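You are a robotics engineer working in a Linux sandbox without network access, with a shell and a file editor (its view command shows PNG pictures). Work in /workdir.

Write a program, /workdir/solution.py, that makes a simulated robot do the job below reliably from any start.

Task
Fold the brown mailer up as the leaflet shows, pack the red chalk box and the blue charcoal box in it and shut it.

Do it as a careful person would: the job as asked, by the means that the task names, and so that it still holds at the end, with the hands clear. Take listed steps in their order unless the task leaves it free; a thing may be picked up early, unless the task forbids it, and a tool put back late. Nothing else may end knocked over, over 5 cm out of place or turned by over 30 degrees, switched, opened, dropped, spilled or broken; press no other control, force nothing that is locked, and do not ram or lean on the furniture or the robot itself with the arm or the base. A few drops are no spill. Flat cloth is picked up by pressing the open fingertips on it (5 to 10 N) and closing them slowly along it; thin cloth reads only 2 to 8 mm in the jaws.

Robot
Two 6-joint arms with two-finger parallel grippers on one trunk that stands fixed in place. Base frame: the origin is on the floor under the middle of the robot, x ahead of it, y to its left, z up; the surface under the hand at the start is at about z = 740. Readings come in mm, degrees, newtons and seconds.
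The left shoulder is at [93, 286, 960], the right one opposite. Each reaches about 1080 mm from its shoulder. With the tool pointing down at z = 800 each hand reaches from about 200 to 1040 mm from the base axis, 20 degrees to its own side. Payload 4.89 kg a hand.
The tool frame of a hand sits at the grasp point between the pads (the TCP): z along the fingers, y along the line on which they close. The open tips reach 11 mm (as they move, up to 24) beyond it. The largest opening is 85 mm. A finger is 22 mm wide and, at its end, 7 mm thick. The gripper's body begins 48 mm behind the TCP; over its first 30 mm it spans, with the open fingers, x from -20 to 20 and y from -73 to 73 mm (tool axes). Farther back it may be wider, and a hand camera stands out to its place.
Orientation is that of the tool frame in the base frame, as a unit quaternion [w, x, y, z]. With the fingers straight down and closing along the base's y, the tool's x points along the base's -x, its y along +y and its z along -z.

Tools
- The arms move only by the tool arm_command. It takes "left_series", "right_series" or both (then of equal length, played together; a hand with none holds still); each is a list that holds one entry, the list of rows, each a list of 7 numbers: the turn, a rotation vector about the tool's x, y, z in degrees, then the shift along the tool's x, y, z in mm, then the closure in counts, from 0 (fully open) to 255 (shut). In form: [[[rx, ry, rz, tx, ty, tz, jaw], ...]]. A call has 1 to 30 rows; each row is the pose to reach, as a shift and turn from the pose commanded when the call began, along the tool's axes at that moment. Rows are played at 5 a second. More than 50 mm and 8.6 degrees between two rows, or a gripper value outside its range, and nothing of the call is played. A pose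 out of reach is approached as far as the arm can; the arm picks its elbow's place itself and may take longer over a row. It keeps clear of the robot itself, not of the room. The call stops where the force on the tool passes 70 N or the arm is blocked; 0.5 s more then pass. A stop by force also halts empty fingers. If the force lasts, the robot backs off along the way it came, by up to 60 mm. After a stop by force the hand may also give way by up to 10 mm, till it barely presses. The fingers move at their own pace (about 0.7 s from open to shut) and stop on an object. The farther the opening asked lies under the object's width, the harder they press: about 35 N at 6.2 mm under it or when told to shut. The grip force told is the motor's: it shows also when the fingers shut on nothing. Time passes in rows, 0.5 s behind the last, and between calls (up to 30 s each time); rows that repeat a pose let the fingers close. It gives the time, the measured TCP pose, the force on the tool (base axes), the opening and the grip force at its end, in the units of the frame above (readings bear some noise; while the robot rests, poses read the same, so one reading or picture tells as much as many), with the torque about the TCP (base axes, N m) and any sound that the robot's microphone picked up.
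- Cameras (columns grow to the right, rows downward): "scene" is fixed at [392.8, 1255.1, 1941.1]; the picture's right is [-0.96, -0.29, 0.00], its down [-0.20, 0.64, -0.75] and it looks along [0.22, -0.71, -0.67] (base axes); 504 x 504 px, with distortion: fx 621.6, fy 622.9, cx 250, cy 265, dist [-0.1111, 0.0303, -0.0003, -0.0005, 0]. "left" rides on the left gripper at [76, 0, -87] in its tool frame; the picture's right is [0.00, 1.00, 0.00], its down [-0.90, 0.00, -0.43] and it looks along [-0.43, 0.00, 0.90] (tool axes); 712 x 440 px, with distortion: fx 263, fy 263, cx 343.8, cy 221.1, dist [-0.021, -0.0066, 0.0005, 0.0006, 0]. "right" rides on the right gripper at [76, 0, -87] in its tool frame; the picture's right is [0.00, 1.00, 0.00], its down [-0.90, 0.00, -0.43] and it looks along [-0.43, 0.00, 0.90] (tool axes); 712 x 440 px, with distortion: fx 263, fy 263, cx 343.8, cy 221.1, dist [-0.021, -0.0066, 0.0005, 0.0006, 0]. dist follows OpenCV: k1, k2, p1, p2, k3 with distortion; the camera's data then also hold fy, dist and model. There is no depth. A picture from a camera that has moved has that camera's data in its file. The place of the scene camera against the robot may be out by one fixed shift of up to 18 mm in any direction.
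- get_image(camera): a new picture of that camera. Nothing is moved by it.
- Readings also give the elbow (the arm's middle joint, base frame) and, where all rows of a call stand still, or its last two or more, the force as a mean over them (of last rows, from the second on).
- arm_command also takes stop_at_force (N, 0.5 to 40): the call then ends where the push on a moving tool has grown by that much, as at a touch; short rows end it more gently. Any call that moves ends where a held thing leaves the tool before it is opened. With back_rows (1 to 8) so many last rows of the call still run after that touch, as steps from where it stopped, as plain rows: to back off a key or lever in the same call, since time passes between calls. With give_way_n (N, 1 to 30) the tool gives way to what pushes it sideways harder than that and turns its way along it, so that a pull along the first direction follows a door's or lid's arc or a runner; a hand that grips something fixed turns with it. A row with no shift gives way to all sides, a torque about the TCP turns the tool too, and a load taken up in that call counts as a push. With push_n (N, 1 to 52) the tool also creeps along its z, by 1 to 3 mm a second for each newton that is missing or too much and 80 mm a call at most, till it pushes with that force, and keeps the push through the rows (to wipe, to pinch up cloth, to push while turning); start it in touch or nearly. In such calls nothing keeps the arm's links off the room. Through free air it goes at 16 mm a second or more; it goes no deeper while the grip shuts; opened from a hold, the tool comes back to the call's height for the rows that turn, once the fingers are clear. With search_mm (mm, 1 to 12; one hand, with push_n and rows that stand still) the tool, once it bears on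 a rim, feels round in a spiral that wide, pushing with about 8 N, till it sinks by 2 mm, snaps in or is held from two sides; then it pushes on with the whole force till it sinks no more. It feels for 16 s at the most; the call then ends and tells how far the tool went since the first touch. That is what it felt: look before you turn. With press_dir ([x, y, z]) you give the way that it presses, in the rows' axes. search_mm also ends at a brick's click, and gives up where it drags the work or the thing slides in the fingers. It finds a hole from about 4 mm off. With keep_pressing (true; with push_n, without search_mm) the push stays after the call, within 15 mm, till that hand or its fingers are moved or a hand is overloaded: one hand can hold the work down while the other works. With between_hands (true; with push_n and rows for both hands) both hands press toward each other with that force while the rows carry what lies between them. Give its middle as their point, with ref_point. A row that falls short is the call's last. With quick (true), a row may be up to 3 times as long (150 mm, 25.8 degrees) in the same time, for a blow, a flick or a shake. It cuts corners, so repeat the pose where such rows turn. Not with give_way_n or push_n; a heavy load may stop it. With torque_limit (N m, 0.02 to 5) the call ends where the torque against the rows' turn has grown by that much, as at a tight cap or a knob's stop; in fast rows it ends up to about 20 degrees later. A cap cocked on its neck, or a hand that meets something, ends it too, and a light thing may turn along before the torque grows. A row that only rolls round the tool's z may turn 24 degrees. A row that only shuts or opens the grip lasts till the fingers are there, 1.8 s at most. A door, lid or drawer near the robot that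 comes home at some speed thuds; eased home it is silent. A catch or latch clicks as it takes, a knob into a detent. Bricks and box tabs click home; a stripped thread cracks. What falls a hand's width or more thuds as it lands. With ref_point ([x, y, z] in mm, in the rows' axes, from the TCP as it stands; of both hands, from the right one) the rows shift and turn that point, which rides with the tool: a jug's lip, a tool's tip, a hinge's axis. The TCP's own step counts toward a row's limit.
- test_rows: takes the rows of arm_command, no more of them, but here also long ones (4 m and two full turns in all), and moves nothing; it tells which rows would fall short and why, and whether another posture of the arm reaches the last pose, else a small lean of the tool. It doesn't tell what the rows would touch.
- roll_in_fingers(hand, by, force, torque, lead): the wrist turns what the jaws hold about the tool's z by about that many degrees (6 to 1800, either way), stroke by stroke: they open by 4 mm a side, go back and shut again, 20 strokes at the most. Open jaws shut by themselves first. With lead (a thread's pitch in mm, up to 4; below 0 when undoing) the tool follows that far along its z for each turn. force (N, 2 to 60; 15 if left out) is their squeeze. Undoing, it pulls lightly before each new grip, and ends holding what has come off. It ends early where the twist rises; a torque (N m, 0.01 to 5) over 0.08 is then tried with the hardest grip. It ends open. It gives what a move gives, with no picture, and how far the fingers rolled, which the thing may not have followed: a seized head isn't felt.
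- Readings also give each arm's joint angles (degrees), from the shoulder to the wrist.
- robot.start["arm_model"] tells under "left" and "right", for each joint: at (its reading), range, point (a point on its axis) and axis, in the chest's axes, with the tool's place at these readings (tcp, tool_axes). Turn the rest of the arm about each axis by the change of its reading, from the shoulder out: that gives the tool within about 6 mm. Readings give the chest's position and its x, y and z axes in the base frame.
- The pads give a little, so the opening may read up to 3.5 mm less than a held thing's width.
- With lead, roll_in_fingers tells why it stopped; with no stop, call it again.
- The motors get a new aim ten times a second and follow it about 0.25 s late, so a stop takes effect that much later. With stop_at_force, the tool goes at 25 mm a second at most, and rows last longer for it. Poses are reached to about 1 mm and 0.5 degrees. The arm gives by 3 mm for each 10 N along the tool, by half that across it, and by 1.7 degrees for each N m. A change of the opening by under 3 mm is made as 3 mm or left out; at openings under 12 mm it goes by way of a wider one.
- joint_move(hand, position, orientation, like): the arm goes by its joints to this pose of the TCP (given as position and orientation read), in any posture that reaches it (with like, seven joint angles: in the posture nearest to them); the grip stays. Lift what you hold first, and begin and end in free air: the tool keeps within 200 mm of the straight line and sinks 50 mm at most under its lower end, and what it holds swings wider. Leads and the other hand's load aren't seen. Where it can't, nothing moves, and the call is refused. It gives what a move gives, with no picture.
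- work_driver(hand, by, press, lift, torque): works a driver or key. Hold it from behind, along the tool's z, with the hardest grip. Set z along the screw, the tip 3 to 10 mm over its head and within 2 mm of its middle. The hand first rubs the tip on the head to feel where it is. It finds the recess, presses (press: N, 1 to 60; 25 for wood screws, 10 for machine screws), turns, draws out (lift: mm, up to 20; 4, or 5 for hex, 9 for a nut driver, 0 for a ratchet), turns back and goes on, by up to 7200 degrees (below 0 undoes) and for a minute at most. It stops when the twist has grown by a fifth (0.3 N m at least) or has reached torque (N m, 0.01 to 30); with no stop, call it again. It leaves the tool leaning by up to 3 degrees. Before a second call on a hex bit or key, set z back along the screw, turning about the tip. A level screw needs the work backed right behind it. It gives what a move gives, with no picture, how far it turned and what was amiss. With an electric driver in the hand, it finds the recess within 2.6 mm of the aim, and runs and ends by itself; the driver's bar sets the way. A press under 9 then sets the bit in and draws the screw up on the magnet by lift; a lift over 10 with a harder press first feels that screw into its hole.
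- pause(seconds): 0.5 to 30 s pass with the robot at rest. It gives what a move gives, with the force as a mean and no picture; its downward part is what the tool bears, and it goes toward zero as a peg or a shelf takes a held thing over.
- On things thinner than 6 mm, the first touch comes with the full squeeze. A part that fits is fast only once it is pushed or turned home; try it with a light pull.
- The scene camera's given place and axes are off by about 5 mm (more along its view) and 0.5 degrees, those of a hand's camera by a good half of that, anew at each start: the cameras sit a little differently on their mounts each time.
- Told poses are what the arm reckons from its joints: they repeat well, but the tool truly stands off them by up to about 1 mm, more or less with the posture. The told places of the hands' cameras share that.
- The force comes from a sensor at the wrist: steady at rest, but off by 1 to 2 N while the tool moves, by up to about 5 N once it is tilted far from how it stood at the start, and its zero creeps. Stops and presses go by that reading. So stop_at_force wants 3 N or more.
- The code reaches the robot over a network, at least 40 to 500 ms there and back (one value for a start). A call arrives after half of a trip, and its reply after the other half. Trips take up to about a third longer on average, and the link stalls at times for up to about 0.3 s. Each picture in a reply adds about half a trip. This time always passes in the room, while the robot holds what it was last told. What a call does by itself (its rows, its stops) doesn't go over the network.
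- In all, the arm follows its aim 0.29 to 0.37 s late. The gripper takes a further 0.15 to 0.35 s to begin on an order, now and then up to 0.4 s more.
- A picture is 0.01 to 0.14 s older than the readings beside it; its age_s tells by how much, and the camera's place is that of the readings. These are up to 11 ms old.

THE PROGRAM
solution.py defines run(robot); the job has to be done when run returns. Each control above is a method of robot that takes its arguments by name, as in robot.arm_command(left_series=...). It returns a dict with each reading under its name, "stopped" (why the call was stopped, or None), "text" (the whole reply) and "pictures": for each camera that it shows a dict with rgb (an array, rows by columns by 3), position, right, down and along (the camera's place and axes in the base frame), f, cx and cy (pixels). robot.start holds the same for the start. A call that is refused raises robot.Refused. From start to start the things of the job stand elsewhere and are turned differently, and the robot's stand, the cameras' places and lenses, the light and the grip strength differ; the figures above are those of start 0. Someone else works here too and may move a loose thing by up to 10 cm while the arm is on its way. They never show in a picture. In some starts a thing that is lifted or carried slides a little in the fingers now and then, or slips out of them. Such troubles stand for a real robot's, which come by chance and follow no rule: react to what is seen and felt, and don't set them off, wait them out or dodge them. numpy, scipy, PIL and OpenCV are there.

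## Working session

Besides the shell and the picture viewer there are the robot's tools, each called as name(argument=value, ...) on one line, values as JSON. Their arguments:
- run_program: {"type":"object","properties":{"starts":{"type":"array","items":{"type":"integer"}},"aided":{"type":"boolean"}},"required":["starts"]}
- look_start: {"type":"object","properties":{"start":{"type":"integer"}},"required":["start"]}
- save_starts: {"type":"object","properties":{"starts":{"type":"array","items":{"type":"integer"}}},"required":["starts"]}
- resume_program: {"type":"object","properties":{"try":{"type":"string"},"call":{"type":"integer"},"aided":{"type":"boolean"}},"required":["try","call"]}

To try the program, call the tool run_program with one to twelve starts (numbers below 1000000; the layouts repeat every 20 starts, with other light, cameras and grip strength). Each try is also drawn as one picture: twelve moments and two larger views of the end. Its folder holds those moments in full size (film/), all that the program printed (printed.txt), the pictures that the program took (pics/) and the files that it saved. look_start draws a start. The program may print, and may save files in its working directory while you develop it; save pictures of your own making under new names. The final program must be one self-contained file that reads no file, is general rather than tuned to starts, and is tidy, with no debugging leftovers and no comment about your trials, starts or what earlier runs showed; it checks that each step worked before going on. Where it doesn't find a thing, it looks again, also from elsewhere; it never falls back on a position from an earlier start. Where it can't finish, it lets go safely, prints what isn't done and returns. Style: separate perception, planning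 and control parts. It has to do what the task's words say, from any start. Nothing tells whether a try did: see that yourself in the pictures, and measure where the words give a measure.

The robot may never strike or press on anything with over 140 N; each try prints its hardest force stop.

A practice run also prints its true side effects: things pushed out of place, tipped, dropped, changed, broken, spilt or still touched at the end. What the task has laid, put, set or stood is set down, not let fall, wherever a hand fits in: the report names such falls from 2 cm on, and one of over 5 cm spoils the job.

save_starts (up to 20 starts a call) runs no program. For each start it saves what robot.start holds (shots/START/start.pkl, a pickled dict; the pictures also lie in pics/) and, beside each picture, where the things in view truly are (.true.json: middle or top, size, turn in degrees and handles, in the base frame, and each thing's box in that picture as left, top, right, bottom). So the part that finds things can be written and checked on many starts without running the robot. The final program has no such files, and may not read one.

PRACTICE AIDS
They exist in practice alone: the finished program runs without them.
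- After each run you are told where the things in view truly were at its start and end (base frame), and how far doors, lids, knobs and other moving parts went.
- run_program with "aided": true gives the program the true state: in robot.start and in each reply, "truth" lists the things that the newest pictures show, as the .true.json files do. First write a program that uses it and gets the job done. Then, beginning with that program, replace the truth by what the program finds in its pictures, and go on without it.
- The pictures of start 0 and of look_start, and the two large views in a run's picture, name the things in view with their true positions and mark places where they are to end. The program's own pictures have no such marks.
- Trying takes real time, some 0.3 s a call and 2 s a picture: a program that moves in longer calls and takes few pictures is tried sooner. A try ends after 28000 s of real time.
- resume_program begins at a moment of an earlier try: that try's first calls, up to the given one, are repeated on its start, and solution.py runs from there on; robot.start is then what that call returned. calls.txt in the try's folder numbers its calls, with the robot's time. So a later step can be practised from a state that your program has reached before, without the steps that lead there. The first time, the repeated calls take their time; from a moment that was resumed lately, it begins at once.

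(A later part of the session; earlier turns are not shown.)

View /workdir/tmp/a.png

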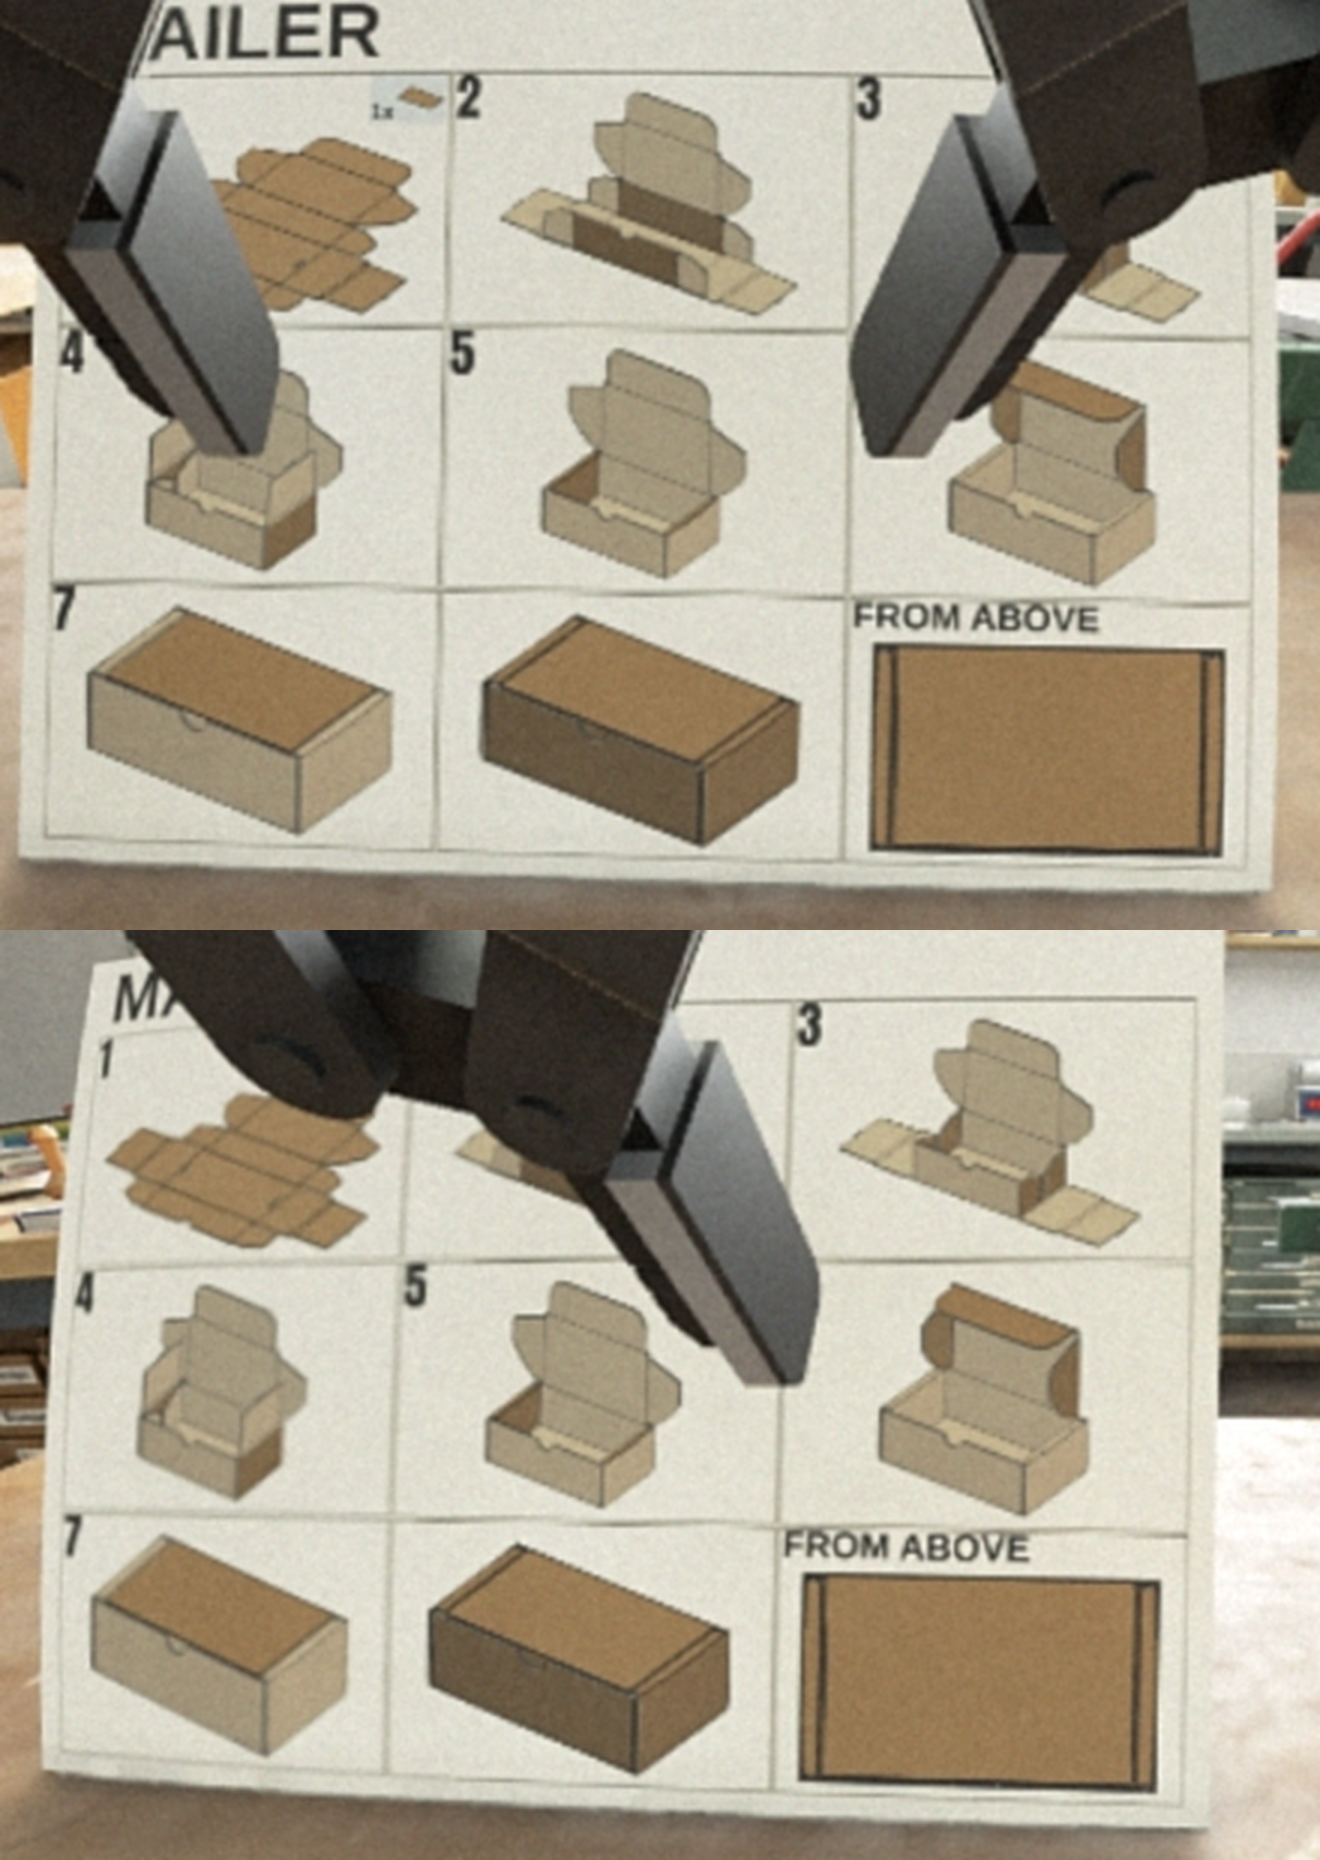

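```bash
cd /workdir
cat > lib.py <<'EOF'
import numpy as np, json, pickle, os
from scipy.spatial.transform import Rotation as Rot, Slerp
np.set_printoptions(precision=1,suppress=True,linewidth=200)
def R_of(q): return Rot.from_quat([q[1],q[2],q[3],q[0]]).as_matrix()
def q_of(R):
    x,y,z,w=Rot.from_matrix(R).as_quat(); return [float(w),float(x),float(y),float(z)]
DOWN=np.diag([-1.,1,-1])
def rz(a): return Rot.from_euler('z',a,degrees=True).as_matrix()
def ry(a): return Rot.from_euler('y',a,degrees=True).as_matrix()
def rx(a): return Rot.from_euler('x',a,degrees=True).as_matrix()
def V(*a): return np.array(a,float)
def unit(v): v=np.array(v,float); return v/np.linalg.norm(v)
def ang(R): return np.degrees(np.linalg.norm(Rot.from_matrix(R).as_rotvec()))
HANDS=('left','right')
SKIP=('time','chest','left_','right_','left joints','right joints')
class Bot:
    def __init__(s,robot):
        s.r=robot; s.last=robot.start; s.cmd={}; s.jaw={}; s.T={}; s.verbose=True; s.n=0
        for h in HANDS:
            s.sync(h); w=s.last[h+'_width']; s.jaw[h]=0 if w>84 else (255 if w<2 else (85-w)*3)
        s.absorb(robot.start)
    def absorb(s,r):
        t=r.get('truth')
        if t:
            if isinstance(t,dict): t=t['things']
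            for x in t: s.T[x['name'].replace('brown mailer ','')]=dict(x,t=r.get('time'))
    def meas(s,h): return np.array(s.last[h+'_position']),R_of(s.last[h+'_orientation'])
    def F(s,h): return np.array(s.last[h+'_ft_force'])
    def sync(s,h):
        p,R=s.meas(h); f=R.T@s.F(h)
        if np.linalg.norm(f)>3: p=p-R@(f*V(.15,.15,.3))
        s.cmd[h]=(p,R)
    def note(s,r,hs=HANDS,tag=''):
        s.n+=1
        if 'left_position' in r: s.last=r
        s.absorb(r)
        if s.verbose:
            ex=[l for l in r['text'].split('\n') if not l.startswith(SKIP)]
            print(f"#{s.n} {tag} t={r.get('time')}",' | '.join(f"{h[0]} p{s.meas(h)[0]} d{s.meas(h)[0]-s.cmd[h][0]} F{s.F(h)} w{s.last[h+'_width']} g{s.last[h+'_gripper_force']}" for h in hs),r['stopped'] or '',' '.join(ex)[:300])
    def play(s,rows,tag='',**kw):
        """rows: {hand:[(p,R,jaw)...]} absolute"""
        n=max(len(v) for v in rows.values())
        rows={h:list(v)+[v[-1]]*(n-len(v)) for h,v in rows.items()}
        for i in range(0,n,30):
            a={}
            for h,v in rows.items():
                p0,R0=s.cmd[h]
                a[h+'_series']=[[[float(x) for x in (*Rot.from_matrix(R0.T@R).as_rotvec(degrees=True),*(R0.T@(p-p0)),j)] for p,R,j in v[i:i+30]]]
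            r=s.r.arm_command(**a,**kw)
            for h,v in rows.items():
                p,R,j=v[i:i+30][-1]; s.cmd[h]=(p,R); s.jaw[h]=j
            s.note(r,list(rows),tag)
            if r['stopped'] or 'out of reach' in r['text'] or 'push_n' in kw or 'give_way_n' in kw:
                for h in rows: s.sync(h)
                if r['stopped']: break
        return r
    def path(s,h,way,v=40,w=8,start=None):
        """way: list of (p,R[,jaw]); v mm/row"""
        p0,R0=start or s.cmd[h]; j=s.jaw[h]; out=[]
        for x in way:
            p=np.array(x[0],float); R=x[1] if len(x)>1 and x[1] is not None else R0
            if len(x)>2 and x[2] is not None: j=x[2]
            rv=Rot.from_matrix(R0.T@R).as_rotvec(degrees=True)
            n=int(max(1,np.ceil(np.linalg.norm(p-p0)/v-1e-6),np.ceil(np.linalg.norm(rv)/w-1e-6)))
            for k in range(1,n+1): out.append((p0+(p-p0)*k/n,R0@Rot.from_rotvec(rv*k/n,degrees=True).as_matrix(),j))
            p0,R0=p,R
        return out
    def go(s,h,*way,v=40,w=8,hold=0,tag='',**kw):
        rows=s.path(h,way,v,w); return s.play({h:rows+[rows[-1]]*hold},tag,**kw)
    def go2(s,l,r,v=40,w=8,hold=0,tag='',**kw):
        a=s.path('left',l,v,w); b=s.path('right',r,v,w)
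        return s.play({'left':a+[a[-1]]*hold,'right':b+[b[-1]]*hold},tag,**kw)
    def grip(s,h,j,n=4): p,R=s.cmd[h]; return s.play({h:[(p,R,j)]*n},'grip')
    def look(s,*cams,show=True):
        out=[]
        for c in cams:
            r=s.r.get_image(camera=c); s.n+=1; s.absorb(r); out.append(r['pictures'][c])
        if show: s.show()
        return out
    def show(s):
        t=max(x['t'] or 0 for x in s.T.values()) if s.T else 0
        short=lambda n:''.join(w[0] for w in n.split()[:1])+'.'+'_'.join(w[:3] for w in n.split()[1:]) if ' ' in n else n
        m=s.T.get('brown mailer',{})
        print('   truth',m.get('centre'),m.get('yaw'),m.get('tilt'),' '.join(f"{short(n)}={x['now']:.0f}"+('' if (x['t'] or 0)>t-1.5 else '?') for n,x in sorted(s.T.items()) if 'now' in x and abs(x['now'])>.5))
    def frame(s):
        m=s.T['brown mailer']; return V(m['centre'][0],m['centre'][1],740),rz(m['yaw'])
EOF
cat > solution.py <<'EOF'
import sys; sys.path.insert(0,'/workdir')
from lib import *
def run(robot):
    b=Bot(robot)
    print(type(robot.start['truth']), str(robot.start['truth'])[:200])
    for j in (30,60,100,140,180,210,230,245,255,0):
        b.grip('right',j,5)
    P=V(700,-330,0)
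    for j in (0,60,120,180,255):
        b.go('right',(P+V(0,0,775),DOWN,j),hold=3)
        b.go('right',(P+V(0,0,740),DOWN),v=2,stop_at_force=4,tag=f'touch {j}')
        b.note(robot.pause(seconds=.5),['right'])
    for name,R in (('rx20',rx(20)),('rx45',rx(45)),('ry20',ry(-20)),('ry45',ry(-45))):
        R=R@DOWN@rz(180 if name[1]=='y' else 0) if False else R@DOWN
        b.go('right',(P+V(0,0,790),None),(P+V(0,0,790),R),(P+V(0,0,775),R),hold=2)
        b.go('right',(P+V(0,0,745),R),v=2,stop_at_force=4,tag=f'touch {name}')
        b.note(robot.pause(seconds=.5),['right'])
    b.go('right',(P+V(0,0,900),None),(V(650,-100,950),DOWN))
    b.go('left',(V(650,100,1000),rx(-60)@rz(-90)@DOWN))
    b.look('left')
    b.grip('right',0); b.look('left')
    b.go('right',(V(650,-100,950),rz(90)@DOWN))
    b.look('left')
    b.grip('right',255); b.look('left','scene')
EOF
```

```text
(no output)
```

run_program(starts=[9], aided=true)

```text
start 9: the program ran to its end; ended at 96 s after 47 calls; force stops 0; side effects: none; picture: runs/003_start9/film.png
truly, at the start (base frame, mm): brown mailer middle [739.0, 25.0, 741.0], turned -99.0 degrees; red chalk box middle [809.0, -238.0, 748.0], turned -54.0 degrees; brown mailer inside top [743.0, 24.0, 743.0], turned -99.0 degrees; blue charcoal box middle [843.0, 353.0, 748.0], turned 155.0 degrees; brown mailer right inner wall middle [710.0, -154.0, 741.0], turned to -0.0 degrees (shut 90.0, open 0.0); brown mailer right front ear middle [644.0, -69.0, 741.0], turned to -0.0 degrees (shut 90.0, open 0.0); brown mailer right wall top middle [715.0, -123.0, 741.0], turned to -0.0 degrees (shut 90.0, open 0.0); brown mailer left front ear middle [677.0, 143.0, 741.0], turned to -0.0 degrees (shut 90.0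, open 0.0); brown mailer left inner wall middle [767.0, 204.0, 741.0], turned to -0.0 degrees (shut 90.0, open 0.0); brown mailer right outer wall middle [720.0, -91.0, 741.0], turned to -0.0 degrees (shut 90.0, open 0.0); brown mailer left wall top middle [762.0, 173.0, 741.0], turned to -0.0 degrees (shut 90.0, open 0.0); brown mailer left outer wall middle [757.0, 141.0, 741.0], turned to -0.0 degrees (shut 90.0, open 0.0); brown mailer right back ear middle [800.0, -94.0, 741.0], turned to 0.0 degrees (shut 90.0, open 0.0); brown mailer front wall middle [659.0, 37.0, 741.0], turned to 0.0 degrees (shut 90.0, open 0.0); brown mailer left back ear middle [833.0, 118.0, 741.0], turned to 0.0 degrees (shut 90.0, open 0.0)
truly, at the end (base frame, mm): brown mailer middle [739.0, 25.0, 741.0], turned -99.0 degrees; red chalk box middle [809.0, -238.0, 748.0], turned -54.0 degrees; brown mailer inside top [743.0, 24.0, 743.0], turned -99.0 degrees; blue charcoal box middle [843.0, 353.0, 748.0], turned 155.0 degrees; brown mailer right front ear middle [644.0, -69.0, 741.0], turned to -0.0 degrees (shut 90.0, open 0.0); brown mailer right wall top middle [715.0, -123.0, 741.0], turned to -0.0 degrees (shut 90.0, open 0.0); brown mailer right outer wall middle [720.0, -91.0, 741.0], turned to -0.0 degrees (shut 90.0, open 0.0); brown mailer right inner wall middle [710.0, -154.0, 741.0], turned to -0.0 degrees (shut 90.0, open 0.0); brown mailer front wall middle [659.0, 37.0, 741.0], turned to 0.0 degrees (shut 90.0, open 0.0); brown mailer right back ear middle [800.0, -94.0, 741.0], turned to 0.0 degrees (shut 90.0, open 0.0); brown mailer left outer wall middle [757.0, 141.0, 741.0], turned to -0.0 degrees (shut 90.0, open 0.0); brown mailer back wall middle [818.0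, 12.0, 741.0], turned to -0.0 degrees (shut 90.0, open 0.0); brown mailer left wall top middle [762.0, 173.0, 741.0], turned to -0.0 degrees (shut 90.0, open 0.0); brown mailer left inner wall middle [767.0, 204.0, 741.0], turned to -0.0 degrees (shut 90.0, open 0.0); brown mailer right lid wing middle [881.0, -97.0, 741.0], turned to 0.0 degrees (shut 90.0, open 0.0); brown mailer left back ear middle [833.0, 118.0, 741.0], turned to 0.0 degrees (shut 90.0, open 0.0)
truly, parts that move: brown mailer right inner wall turns from 90 (shut) to 0 (open) degrees: -0 at the start, -0 to -0 on the way, -0 at the end; brown mailer right front ear turns from 90 (shut) to 0 (open) degrees: -0 at the start, -0 to -0 on the way, -0 at the end; brown mailer right wall top turns from 90 (shut) to 0 (open) degrees: -0 at the start, -0 to -0 on the way, -0 at the end; brown mailer left front ear turns from 90 (shut) to 0 (open) degrees: -0 at the start, -0 to -0 on the way, -0 at the end; brown mailer left inner wall turns from 90 (shut) to 0 (open) degrees: -0 at the start, -0 to -0 on the way, -0 at the end; brown mailer right outer wall turns from 90 (shut) to 0 (open) degrees: -0 at the start, -0 to -0 on the way, -0 at the end; brown mailer left wall top turns from 90 (shut) to 0 (open) degrees: -0 at the start, -0 to -0 on the way, -0 at the end; brown mailer left outer wall turns from 90 (shut) to 0 (open) degrees: -0 at the start, -0 to -0 on the way, -0 at the end
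commanded pose now lies on the row's line, as far along as the tool got
#28  t=59.3 r p[ 700.2 -330.   763.6] d[0. 0. 0.] F[-0.5  0.1 -0.6] w0.0 g25.1  
#29  t=61.8 r p[ 699.8 -329.8  775.1] d[-0.2  0.2  0.1] F[-0.9  0.4 -1.2] w0.0 g25.5  
#30 touch rx45 t=64.4 r p[ 699.8 -329.9  760. ] d[-0.2  0.1 15. ] F[-1.1  0.2  0.4] w0.0 g25.7 stopped in row 10 (right hand): the force on the tool changed by as much as was asked; the commanded pose now lies on the row's line, as far along as the tool got stopped in row 10 (right hand): the force on the tool changed by as much as was asked; the commanded pose now lies on the row's line, as far along as the tool got
#31  t=65.6 r p[ 699.8 -329.9  760. ] d[0. 0. 0.] F[-0.9 -0.1 -0.2] w0.0 g25.7  
#32  t=68.7 r p[ 699.8 -330.5  775.3] d[-0.2 -0.5  0.3] F[ 0.2  0.6 -0.5] w0.0 g25.1  
#33 touch ry20 t=70.9 r p[ 699.9 -330.4  766.2] d[-0.1 -0.4 21.2] F[0.5 0.5 0.3] w0.0 g25.4 stopped in row 7 (right hand): the force on the tool changed by as much as was asked; the commanded pose now lies on the row's line, as far along as the tool got stopped in row 7 (right hand): the force on the tool changed by as much as was asked; the commanded pose now lies on the row's line, as far along as the tool got
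#34  t=72.2 r p[ 699.8 -330.4  766.2] d[-0.1  0.   0. ] F[ 0.1  0.1 -0.6] w0.0 g24.9  
#35  t=74.7 r p[ 699.6 -330.   775.1] d[-0.4  0.   0.1] F[ 0.1  1.2 -0.6] w0.0 g24.8  
#36 touch ry45 t=77.0 r p[ 699.6 -329.6  764.6] d[-0.4  0.4 19.6] F[ 1.2  1.7 -0.2] w0.0 g24.9 stopped in row 8 (right hand): the force on the tool changed by as much as was asked; the commanded pose now lies on the row's line, as far along as the tool got stopped in row 8 (right hand): the force on the tool changed by as much as was asked; the commanded pose now lies on the row's line, as far along as the tool got
#37  t=78.2 r p[ 699.5 -329.6  764.6] d[-0.1  0.   0. ] F[ 0.6  1.6 -0.7] w0.0 g25.4  
#38  t=81.5 r p[650.3 -99.3 948.8] d[ 0.3  0.7 -1.2] F[1.3 0.  0.1] w0.0 g25.1  
#39  t=85.3 l p[ 650.3  100.  1000.5] d[0.3 0.  0.5] F[ 0.2 -0.7  1.4] w85.2 g0.0  
   truth [739.0, 25.0, 741.0] -99.0 0 
#41 grip t=88.5 r p[650.4 -99.7 948.8] d[ 0.4  0.3 -1.2] F[ 0.7  0.5 -0.5] w85.2 g0.1  
   truth [739.0, 25.0, 741.0] -99.0 0 
#43  t=92.1 r p[650.5 -99.6 948.8] d[ 0.5  0.4 -1.2] F[0.7 0.  0.4] w85.2 g0.0  
   truth [739.0, 25.0, 741.0] -99.0 0 
#45 grip t=94.8 r p[650.6 -99.6 948.8] d[ 0.6  0.4 -1.2] F[0.5 0.1 0.3] w0.0 g28.1  
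   truth [739.0, 25.0, 741.0] -99.0 0
```

```bash
cd /workdir; cut -c1-110 runs/003_start9/printed.txt | head -32; ls runs/003_start9/pics | grep png | tr '\n' ' '; cat > mont.py <<'EOF'
import sys,glob
from PIL import Image, ImageDraw
# mont.py run_prefix [cols] [scale] [first] [last] [cam]
d=sorted(glob.glob(f'/workdir/runs/{sys.argv[1]}*'))[-1]
cols=int(sys.argv[2]) if len(sys.argv)>2 else 2; sc=float(sys.argv[3]) if len(sys.argv)>3 else 1
fs=[f for f in sorted(glob.glob(d+'/pics/*.png')) if not f.split('/')[-1].startswith('000')]
if len(sys.argv)>6: fs=[f for f in fs if any(c in f for c in sys.argv[6].split(','))]
a=int(sys.argv[4]) if len(sys.argv)>4 else 0; b=int(sys.argv[5]) if len(sys.argv)>5 and sys.argv[5]!='-' else None
fs=fs[a:b]
ims=[]
for f in fs:
    m=Image.open(f).convert('RGB')
    if 'scene' not in f: m=m.rotate(180)
    m=m.resize((int(m.width*sc),int(m.height*sc)),Image.LANCZOS); ImageDraw.Draw(m).text((3,3),f.split('/')[-1][:-4],fill=(0,255,0)); ims.append(m)
w=max(m.width for m in ims); h=max(m.height for m in ims)
W=Image.new('RGB',(w*cols,h*-(-len(ims)//cols)))
for i,m in enumerate(ims): W.paste(m,(i%cols*w,i//cols*h))
W.save('/workdir/tmp/m.png'); print(len(ims),W.size)
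EOF
python3 mont.py 003 2 1 0 4
```

```text
<class 'list'> [{'name': 'brown mailer', 'centre': [739.0, 25.0, 741.0], 'size': [176.0, 103.0, 3.0], 'yaw': -
#1 grip t=2.0 r p[ 552.8 -243.1 1027.5] d[0.3 0.  0.2] F[0.2 0.1 0. ] w75.2 g0.2  
#2 grip t=4.3 r p[ 552.7 -243.1 1027.5] d[0.2 0.  0.2] F[0.1 0.2 0.1] w65.2 g0.0  
#3 grip t=6.6 r p[ 552.7 -243.1 1027.5] d[0.2 0.  0.2] F[ 0.1  0.1 -0.1] w52.4 g0.1  
#4 grip t=9.1 r p[ 552.7 -243.1 1027.5] d[0.2 0.  0.2] F[-0.1  0.1 -0.2] w38.4 g0.1  
#5 grip t=11.4 r p[ 552.7 -243.1 1027.5] d[0.2 0.  0.2] F[0.3 0.  0.1] w25.2 g0.0  
#6 grip t=13.7 r p[ 552.7 -243.1 1027.5] d[0.2 0.  0.2] F[0.2 0.3 0.1] w15.2 g0.0  
#7 grip t=15.8 r p[ 552.7 -243.1 1027.5] d[0.2 0.  0.2] F[0.  0.2 0.1] w8.8 g0.1  
#8 grip t=18.4 r p[ 552.7 -243.1 1027.5] d[0.2 0.  0.2] F[0.1 0.4 0. ] w3.6 g0.1  
#9 grip t=20.4 r p[ 552.7 -243.1 1027.5] d[0.2 0.  0.2] F[ 0.1  0.1 -0.3] w0.0 g27.9  
#10 grip t=23.3 r p[ 552.7 -243.1 1027.5] d[0.2 0.  0.2] F[0.1 0.2 0.1] w85.2 g0.2  
#11  t=26.4 r p[ 700.3 -330.   774.9] d[ 0.3  0.  -0.1] F[0.1 0.  0.2] w85.2 g0.0  
#12 touch 0 t=30.1 r p[ 700.1 -330.   750.6] d[ 0.1  0.  10.6] F[0.5 0.  1.1] w85.2 g0.1 stopped in row 15 (ri
#13  t=31.2 r p[ 700.2 -330.1  750.7] d[ 0.1 -0.1  0.1] F[0.6 0.  0.1] w85.2 g0.1  
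#14  t=32.9 r p[ 700.1 -330.   775.2] d[0.1 0.  0.2] F[ 0.2  0.1 -0.5] w65.2 g0.0  
#15 touch 60 t=36.0 r p[ 700.3 -329.8  757.4] d[ 0.3  0.2 17.4] F[0.7 0.  1. ] w65.2 g0.1 stopped in row 12 (r
#16  t=37.2 r p[ 700.3 -329.8  757.4] d[0. 0. 0.] F[ 0.7 -0.2  0.3] w65.2 g0.1  
#17  t=38.9 r p[ 699.7 -331.   775. ] d[-0.3 -1.   0. ] F[ 0.9 -0.1 -1.1] w45.2 g0.1  
#18 touch 120 t=41.5 r p[ 699.8 -330.4  761.5] d[-0.2 -0.4 21.5] F[-0.1 -0.2  0.8] w45.2 g0.1 stopped in row 9
#19  t=42.7 r p[ 699.7 -330.4  761.6] d[-0.1  0.   0.1] F[ 0.2 -0.1  0.4] w45.2 g0.0  
#20  t=44.4 r p[ 699.5 -330.5  775. ] d[-0.5 -0.5  0. ] F[ 0.2 -0.4 -0.8] w25.2 g0.1  
#21 touch 180 t=46.8 r p[ 699.4 -330.2  763.5] d[-0.6 -0.2 23.5] F[ 0.1 -0.7  0.7] w25.2 g0.1 stopped in row 8
#22  t=48.0 r p[ 699.4 -330.2  763.5] d[0. 0. 0.] F[ 0.3 -0.6  0.1] w25.2 g0.2  
#23  t=49.6 r p[ 699.8 -329.5  775. ] d[-0.2  0.5  0. ] F[ 0.8 -0.4 -0.4] w0.0 g25.5  
#24 touch 255 t=52.1 r p[ 700.4 -329.7  763.7] d[ 0.4  0.3 23.7] F[ 0.6  0.1 -0.1] w0.0 g25.0 stopped in row 8
#25  t=53.3 r p[ 700.4 -329.7  763.7] d[0. 0. 0.] F[ 0.3  0.3 -0.1] w0.0 g25.4  
#26  t=55.6 r p[ 699.8 -330.   774.9] d[-0.2  0.  -0.1] F[-0.2  0.3 -0.7] w0.0 g25.4  
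#27 touch rx20 t=58.0 r p[ 700.2 -330.   763.6] d[ 0.2  0.  18.6] F[-0.2  0.   0.2] w0.0 g25.0 stopped in row 
#28  t=59.3 r p[ 700.2 -330.   763.6] d[0. 0. 0.] F[-0.5  0.1 -0.6] w0.0 g25.1  
#29  t=61.8 r p[ 699.8 -329.8  775.1] d[-0.2  0.2  0.1] F[-0.9  0.4 -1.2] w0.0 g25.5  
#30 touch rx45 t=64.4 r p[ 699.8 -329.9  760. ] d[-0.2  0.1 15. ] F[-1.1  0.2  0.4] w0.0 g25.7 stopped in row 
#31  t=65.6 r p[ 699.8 -329.9  760. ] d[0. 0. 0.] F[-0.9 -0.1 -0.2] w0.0 g25.7  
000_left.png 000_right.png 000_scene.png 053_left.png 056_left.png 058_left.png 061_left.png 062_scene.png 4 (1424, 880)
```

View /workdir/tmp/m.png

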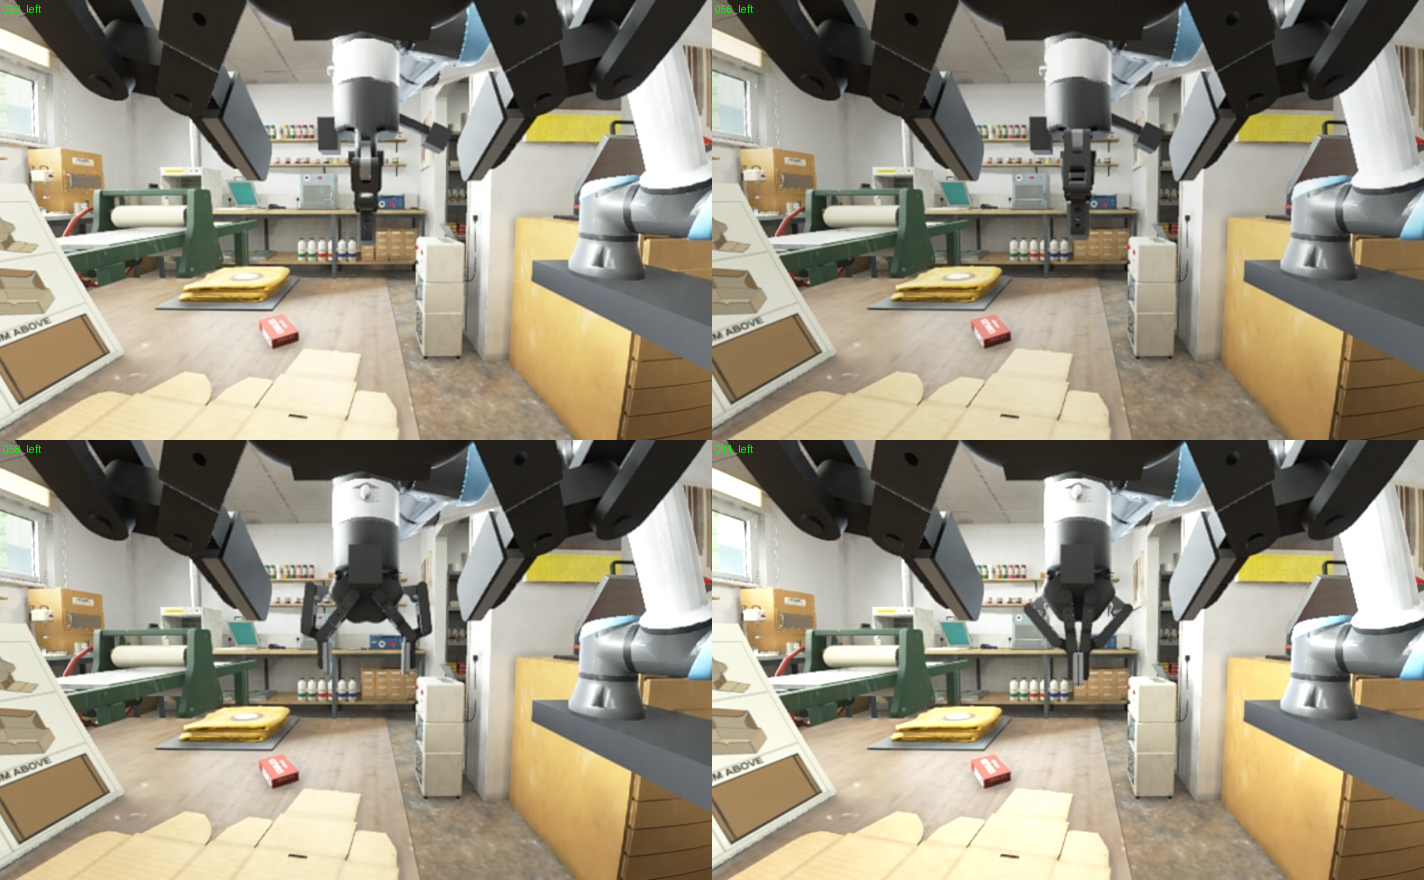

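```bash
cd /workdir
sed -i "s/ex=\[l for l in r\['text'\].split('\\\\n') if not l.startswith(SKIP)\]/ex=[l.replace('the force on the tool changed by as much as was asked; the commanded pose now lies on the row\\\\'s line, as far along as the tool got','TOUCH') for l in r['text'].split('\\\\n') if not l.startswith(SKIP)]/; s/,r\['stopped'\] or '',' '.join(ex)/,' '.join(ex)/" lib.py; grep -n "ex" lib.py | cut -c1-260
cat > solution.py <<'EOF'
import sys; sys.path.insert(0,'/workdir')
from lib import *
def run(robot):
    b=Bot(robot)
    c,M=b.frame()
    R=M@rz(90)@DOWN
    b.go('right',(c+V(0,0,100),R,0),(c+V(0,0,18),R))
    b.go('right',(c+V(0,0,8),R),v=2,stop_at_force=4)
    p=b.cmd['right'][0]
    b.go('right',(p,R),hold=4,push_n=10)
    p=b.cmd['right'][0]
    b.go('right',(V(770,0,p[2]),DOWN),v=10,w=4,push_n=10)
    b.go('right',(V(770,0,900),DOWN))
    b.look('right')
    c,M=b.frame()
    # left holds the base
    RL=rx(-35)@rz(-90)@DOWN
    tip=c+M@V(-40,20,3)
    pl=tip+V(0,0,4)-RL@V(0,0,23.7)
    RR=rx(25)@DOWN
    RR=rz(90)@DOWN
    e=c+M@V(50,-109.4,0)
    b.go2([(pl+V(0,0,100),RL,255),(pl+V(0,0,10),RL)],[(e+V(-15,0,120),RR,255)])
    b.go('left',(pl-V(0,0,10),RL),v=2,stop_at_force=10)
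    p=b.cmd['left'][0]; b.go('left',(p-V(0,0,4),RL),v=2,hold=2)
    b.go('right',(e+V(-15,0,30),RR))
    b.go('right',(e+V(-15,0,15),RR),v=2,stop_at_force=3)
    p=b.cmd['right'][0]+V(0,0,.4)
    b.go('right',(p,RR))
    b.go('right',(p+V(15,0,0),RR),v=1,stop_at_force=4)
    b.note(robot.pause(seconds=.5))
    b.look('left','scene')
EOF
```

```text
38:            ex=[l.replace('the force on the tool changed by as much as was asked; the commanded pose now lies on the row\'s line, as far along as the tool got','TOUCH') for l in r['text'].split('\n') if not l.startswith(SKIP)]
39:            print(f"#{s.n} {tag} t={r.get('time')}",' | '.join(f"{h[0]} p{s.meas(h)[0]} d{s.meas(h)[0]-s.cmd[h][0]} F{s.F(h)} w{s.last[h+'_width']} g{s.last[h+'_gripper_force']}" for h in hs),' '.join(ex)[:300])
53:            if r['stopped'] or 'out of reach' in r['text'] or 'push_n' in kw or 'give_way_n' in kw:
```

run_program(starts=[9], aided=true)

```text
start 9: the program ran to its end; ended at 28 s after 16 calls; force stops 0; side effects: order mailer is still touched; order mailer front is still touched; picture: runs/004_start9/film.png
truly, at the start (base frame, mm): brown mailer middle [739.0, 25.0, 741.0], turned -99.0 degrees; red chalk box middle [809.0, -238.0, 748.0], turned -54.0 degrees; brown mailer inside top [743.0, 24.0, 743.0], turned -99.0 degrees; blue charcoal box middle [843.0, 353.0, 748.0], turned 155.0 degrees; brown mailer right inner wall middle [710.0, -154.0, 741.0], turned to -0.0 degrees (shut 90.0, open 0.0); brown mailer right front ear middle [644.0, -69.0, 741.0], turned to -0.0 degrees (shut 90.0, open 0.0); brown mailer right wall top middle [715.0, -123.0, 741.0], turned to -0.0 degrees (shut 90.0, open 0.0); brown mailer left front ear middle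 [677.0, 143.0, 741.0], turned to -0.0 degrees (shut 90.0, open 0.0); brown mailer left inner wall middle [767.0, 204.0, 741.0], turned to -0.0 degrees (shut 90.0, open 0.0); brown mailer right outer wall middle [720.0, -91.0, 741.0], turned to -0.0 degrees (shut 90.0, open 0.0); brown mailer left wall top middle [762.0, 173.0, 741.0], turned to -0.0 degrees (shut 90.0, open 0.0); brown mailer left outer wall middle [757.0, 141.0, 741.0], turned to -0.0 degrees (shut 90.0, open 0.0); brown mailer right back ear middle [800.0, -94.0, 741.0], turned to 0.0 degrees (shut 90.0, open 0.0); brown mailer front wall middle [659.0, 37.0, 741.0], turned to 0.0 degrees (shut 90.0, open 0.0); brown mailer left back ear middle [833.0, 118.0, 741.0], turned to 0.0 degrees (shut 90.0, open 0.0)
truly, at the end (base frame, mm): brown mailer middle [765.0, 9.0, 742.0], turned -94.0 degrees; red chalk box middle [814.0, -243.0, 748.0], turned -57.0 degrees; brown mailer inside top [769.0, 9.0, 743.0], turned -94.0 degrees; blue charcoal box middle [843.0, 353.0, 748.0], turned 155.0 degrees; brown mailer front wall middle [685.0, 14.0, 742.0], turned to -0.0 degrees (shut 90.0, open 0.0); brown mailer right front ear middle [679.0, -93.0, 742.0], turned to 0.1 degrees (shut 90.0, open 0.0); brown mailer left outer wall middle [773.0, 126.0, 742.0], turned to 0.0 degrees (shut 90.0, open 0.0); brown mailer left back ear middle [852.0, 111.0, 742.0], turned to 0.1 degrees (shut 90.0, open 0.0); brown mailer back wall middle [846.0, 3.0, 742.0], turned to 0.0 degrees (shut 90.0, open 0.0); brown mailer left wall top middle [776.0, 158.0, 742.0], turned to -0.0 degrees (shut 90.0, open 0.0); brown mailer left front ear middle [694.0, 121.0, 742.0], turned to 0.0 degrees (shut 90.0, open 0.0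); brown mailer left inner wall middle [778.0, 190.0, 742.0], turned to -0.0 degrees (shut 90.0, open 0.0); brown mailer right outer wall middle [757.0, -108.0, 742.0], turned to 0.0 degrees (shut 90.0, open 0.0); brown mailer left lid wing middle [931.0, 96.0, 742.0], turned to 0.0 degrees (shut 90.0, open 0.0); brown mailer right wall top middle [755.0, -141.0, 742.0], turned to 0.0 degrees (shut 90.0, open 0.0); brown mailer lid middle [925.0, -2.0, 742.0], turned to 0.0 degrees (shut 90.0, open 0.0)
truly, parts that move: brown mailer right inner wall turns from 90 (shut) to 0 (open) degrees: -0 at the start, -0 to -0 on the way, 0 at the end; brown mailer right front ear turns from 90 (shut) to 0 (open) degrees: -0 at the start, -0 to 0.1 on the way, 0.1 at the end; brown mailer right wall top turns from 90 (shut) to 0 (open) degrees: -0 at the start, -0 to -0 on the way, 0 at the end; brown mailer left front ear turns from 90 (shut) to 0 (open) degrees: -0 at the start, -0 to -0 on the way, 0 at the end; brown mailer left inner wall turns from 90 (shut) to 0 (open) degrees: -0 at the start, -0 to -0 on the way, -0 at the end; brown mailer right outer wall turns from 90 (shut) to 0 (open) degrees: -0 at the start, -0 to -0 on the way, 0 at the end; brown mailer left wall top turns from 90 (shut) to 0 (open) degrees: -0 at the start, -0 to -0 on the way, -0 at the end; brown mailer left outer wall turns from 90 (shut) to 0 (open) degrees: -0 at the start, -0 to -0 on the way, 0 at the end
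#1  t=3.5 r p[738.7  24.5 757.9] d[-0.3 -0.5 -0.1] F[ 0.3 -0.4  0.2] w85.2 g0.2 
#2  t=5.2 r p[738.6  24.6 753.5] d[-0.4 -0.4  5.5] F[0.  0.5 1. ] w85.2 g0.4 stopped in row 5 (right hand): TOUCH
#3  t=7.1 r p[738.6  24.7 753.2] d[ 0.   0.1 -0.3] F[-3.1 -1.7 10.2] w85.6 g0.7 
#4  t=8.8 r p[769.9   1.  753. ] d[-0.1  1.   2.9] F[-4.6  2.7 10.6] w86.0 g2.1 
#5  t=10.5 r p[768.8   0.3 898.2] d[-1.2  0.3 -1.8] F[ 0.4 -0.3 -0.1] w85.2 g0.1 
   truth [763.0, 9.0, 741.0] -94.0 0 
#7  t=14.7 l p[786.   61.  776.7] d[ 0.3 -0.1  0.3] F[ 0.1 -0.8  1.1] w0.0 g26.2 | r p[634.7 -32.9 857.5] d[-0.7  0.3 -2.5] F[ 0.7  0.4 -0.3] w0.0 g28.1 
#8  t=17.0 l p[786.   60.9 768.6] d[ 0.3 -0.2 12.2] F[-0.2 -0.8  3. ] w0.0 g25.2 stopped in row 8 (left hand): TOUCH
#9  t=18.7 l p[786.   60.9 768.4] d[-0.   0.1  4.5] F[-2.  -0.9  9.9] w0.0 g24.8 
#10  t=20.2 r p[634.6 -33.7 767.9] d[-0.8 -0.5 -2.1] F[0.3 0.1 0.1] w0.0 g28.1 
#11  t=21.8 r p[634.9 -33.9 763.8] d[-0.5 -0.7  8.8] F[ 0.5 -0.5  0.1] w0.0 g28.0 stopped in row 5 (right hand): TOUCH
#12  t=22.9 r p[634.8 -33.9 763.8] d[-0.1  0.  -0.4] F[ 0.7 -0.3  0.3] w0.0 g28.1 
#13  t=26.6 r p[647.7 -33.7 766.2] d[-2.2  0.2  2. ] F[1.2 0.6 2.5] w0.0 g28.1 stopped in row 15 (right hand): TOUCH
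#14  t=27.8 l p[786.   61.  768.7] d[-0.   0.2  4.8] F[ 0.  -0.5  2.3] w0.0 g25.3 | r p[647.6 -33.7 765.8] d[-0.1  0.  -0.4] F[-2. -1.  3.] w0.0 g27.8 
   truth [765.0, 9.0, 742.0] -94.0 0
```

```bash
cd /workdir; cut -c1-250 runs/004*/printed.txt; python3 mont.py 004 3 .8
```

```text
#1  t=3.5 r p[738.7  24.5 757.9] d[-0.3 -0.5 -0.1] F[ 0.3 -0.4  0.2] w85.2 g0.2 
#2  t=5.2 r p[738.6  24.6 753.5] d[-0.4 -0.4  5.5] F[0.  0.5 1. ] w85.2 g0.4 stopped in row 5 (right hand): TOUCH
#3  t=7.1 r p[738.6  24.7 753.2] d[ 0.   0.1 -0.3] F[-3.1 -1.7 10.2] w85.6 g0.7 
#4  t=8.8 r p[769.9   1.  753. ] d[-0.1  1.   2.9] F[-4.6  2.7 10.6] w86.0 g2.1 
#5  t=10.5 r p[768.8   0.3 898.2] d[-1.2  0.3 -1.8] F[ 0.4 -0.3 -0.1] w85.2 g0.1 
   truth [763.0, 9.0, 741.0] -94.0 0 
#7  t=14.7 l p[786.   61.  776.7] d[ 0.3 -0.1  0.3] F[ 0.1 -0.8  1.1] w0.0 g26.2 | r p[634.7 -32.9 857.5] d[-0.7  0.3 -2.5] F[ 0.7  0.4 -0.3] w0.0 g28.1 
#8  t=17.0 l p[786.   60.9 768.6] d[ 0.3 -0.2 12.2] F[-0.2 -0.8  3. ] w0.0 g25.2 stopped in row 8 (left hand): TOUCH
#9  t=18.7 l p[786.   60.9 768.4] d[-0.   0.1  4.5] F[-2.  -0.9  9.9] w0.0 g24.8 
#10  t=20.2 r p[634.6 -33.7 767.9] d[-0.8 -0.5 -2.1] F[0.3 0.1 0.1] w0.0 g28.1 
#11  t=21.8 r p[634.9 -33.9 763.8] d[-0.5 -0.7  8.8] F[ 0.5 -0.5  0.1] w0.0 g28.0 stopped in row 5 (right hand): TOUCH
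#12  t=22.9 r p[634.8 -33.9 763.8] d[-0.1  0.  -0.4] F[ 0.7 -0.3  0.3] w0.0 g28.1 
#13  t=26.6 r p[647.7 -33.7 766.2] d[-2.2  0.2  2. ] F[1.2 0.6 2.5] w0.0 g28.1 stopped in row 15 (right hand): TOUCH
#14  t=27.8 l p[786.   61.  768.7] d[-0.   0.2  4.8] F[ 0.  -0.5  2.3] w0.0 g25.3 | r p[647.6 -33.7 765.8] d[-0.1  0.  -0.4] F[-2. -1.  3.] w0.0 g27.8 
   truth [765.0, 9.0, 742.0] -94.0 0 
3 (1707, 403)
```

View /workdir/tmp/m.png

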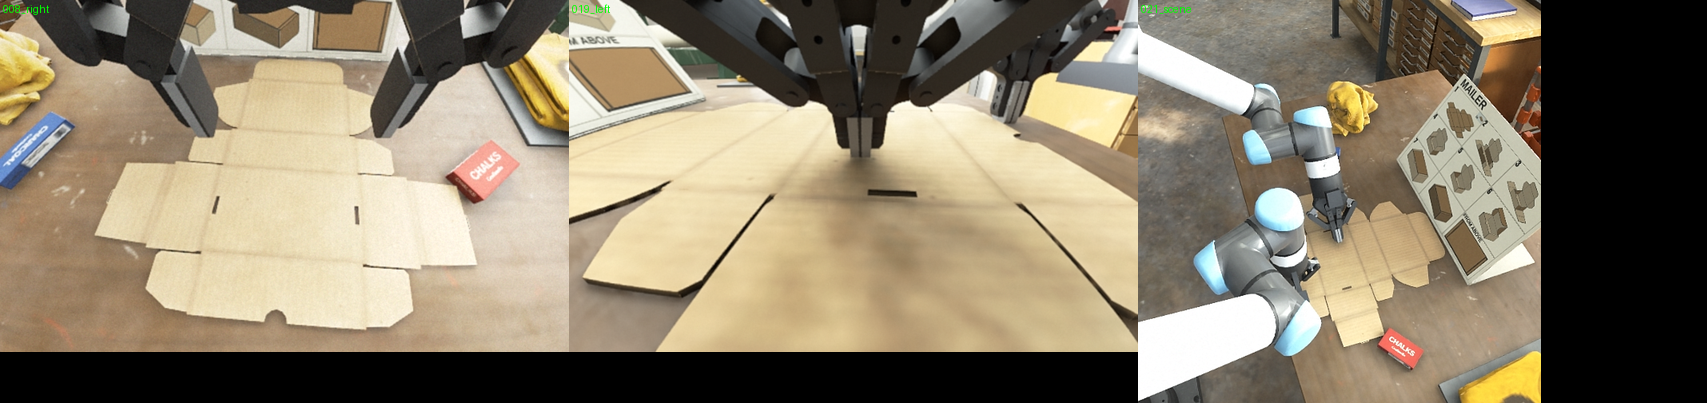

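```bash
cd /workdir; python3 -c "
from PIL import Image
a=Image.open('runs/004_start9/pics/019_left.png').rotate(180).crop((300,110,440,220)).resize((700,550),Image.LANCZOS).point(lambda v:255*(v/255)**.6)
b=Image.open('runs/003_start9/pics/058_left.png').rotate(180).crop((290,130,450,255)).resize((700,550),Image.LANCZOS).point(lambda v:255*(v/255)**.6)
W=Image.new('RGB',(1400,550)); W.paste(a,(0,0)); W.paste(b,(700,0)); W.save('tmp/a.png')
"
```

```text
(no output)
```

View /workdir/tmp/a.png

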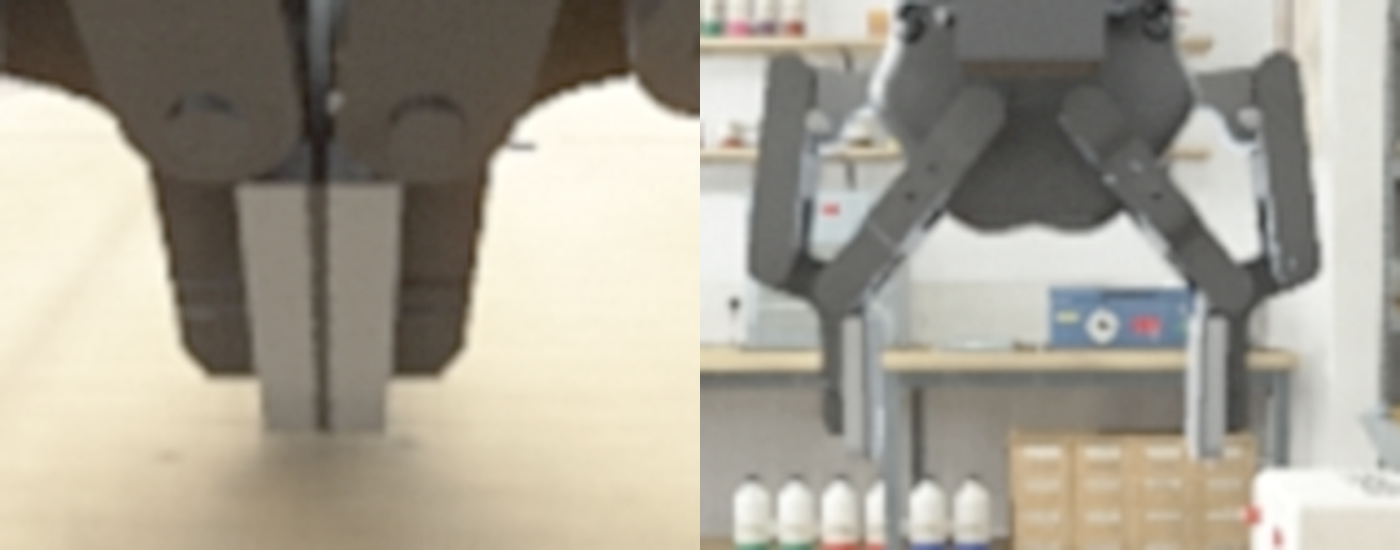

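```bash
cd /workdir; cat > solution.py <<'EOF'
import sys; sys.path.insert(0,'/workdir')
from lib import *
def run(robot):
    b=Bot(robot)
    b.go('right',(b.cmd['right'][0],None))
    c,M=V(763,9,740),rz(-94)
    RL=rx(-35)@rz(-90)@DOWN
    tip=c+M@V(-40,20,3)
    pl=tip+V(0,0,6)-RL@V(0,0,23.7)
    RR=M@rz(90)@DOWN
    W=lambda *a:c+M@V(*a)
    b.go2([(pl+V(0,0,100),RL,255),(pl+V(0,0,4),RL)],[(W(50,-126,120),RR,255)])
    b.go('left',(pl+V(0,0,4),RL),hold=8,push_n=15,press_dir=list(RL.T@V(0,0,-1)),keep_pressing=True)
    b.go('right',(W(50,-126,30),RR),(W(50,-126,24.4),RR),hold=2)
    b.go('right',(W(50,-115,24.4),RR),v=1,stop_at_force=3)
    b.note(robot.pause(seconds=.5))
    q=M.T@(b.cmd['right'][0]-c); print('contact',q)
    r=-(q[1]+11)-51.5-1.0
    def at(t,r): t=np.radians(t); return W(50,-51.5-r*np.cos(t)-11,24.4+r*np.sin(t))
    b.go('right',(at(0,r),RR),hold=2)
    for t0,t1 in ((0,10),(10,30),(30,50),(50,70)):
        b.go('right',*[(at(t,r),RR) for t in np.linspace(t0,t1,5)[1:]],hold=2)
        b.look('right')
    b.look('left','scene')
EOF
```

```text
(no output)
```

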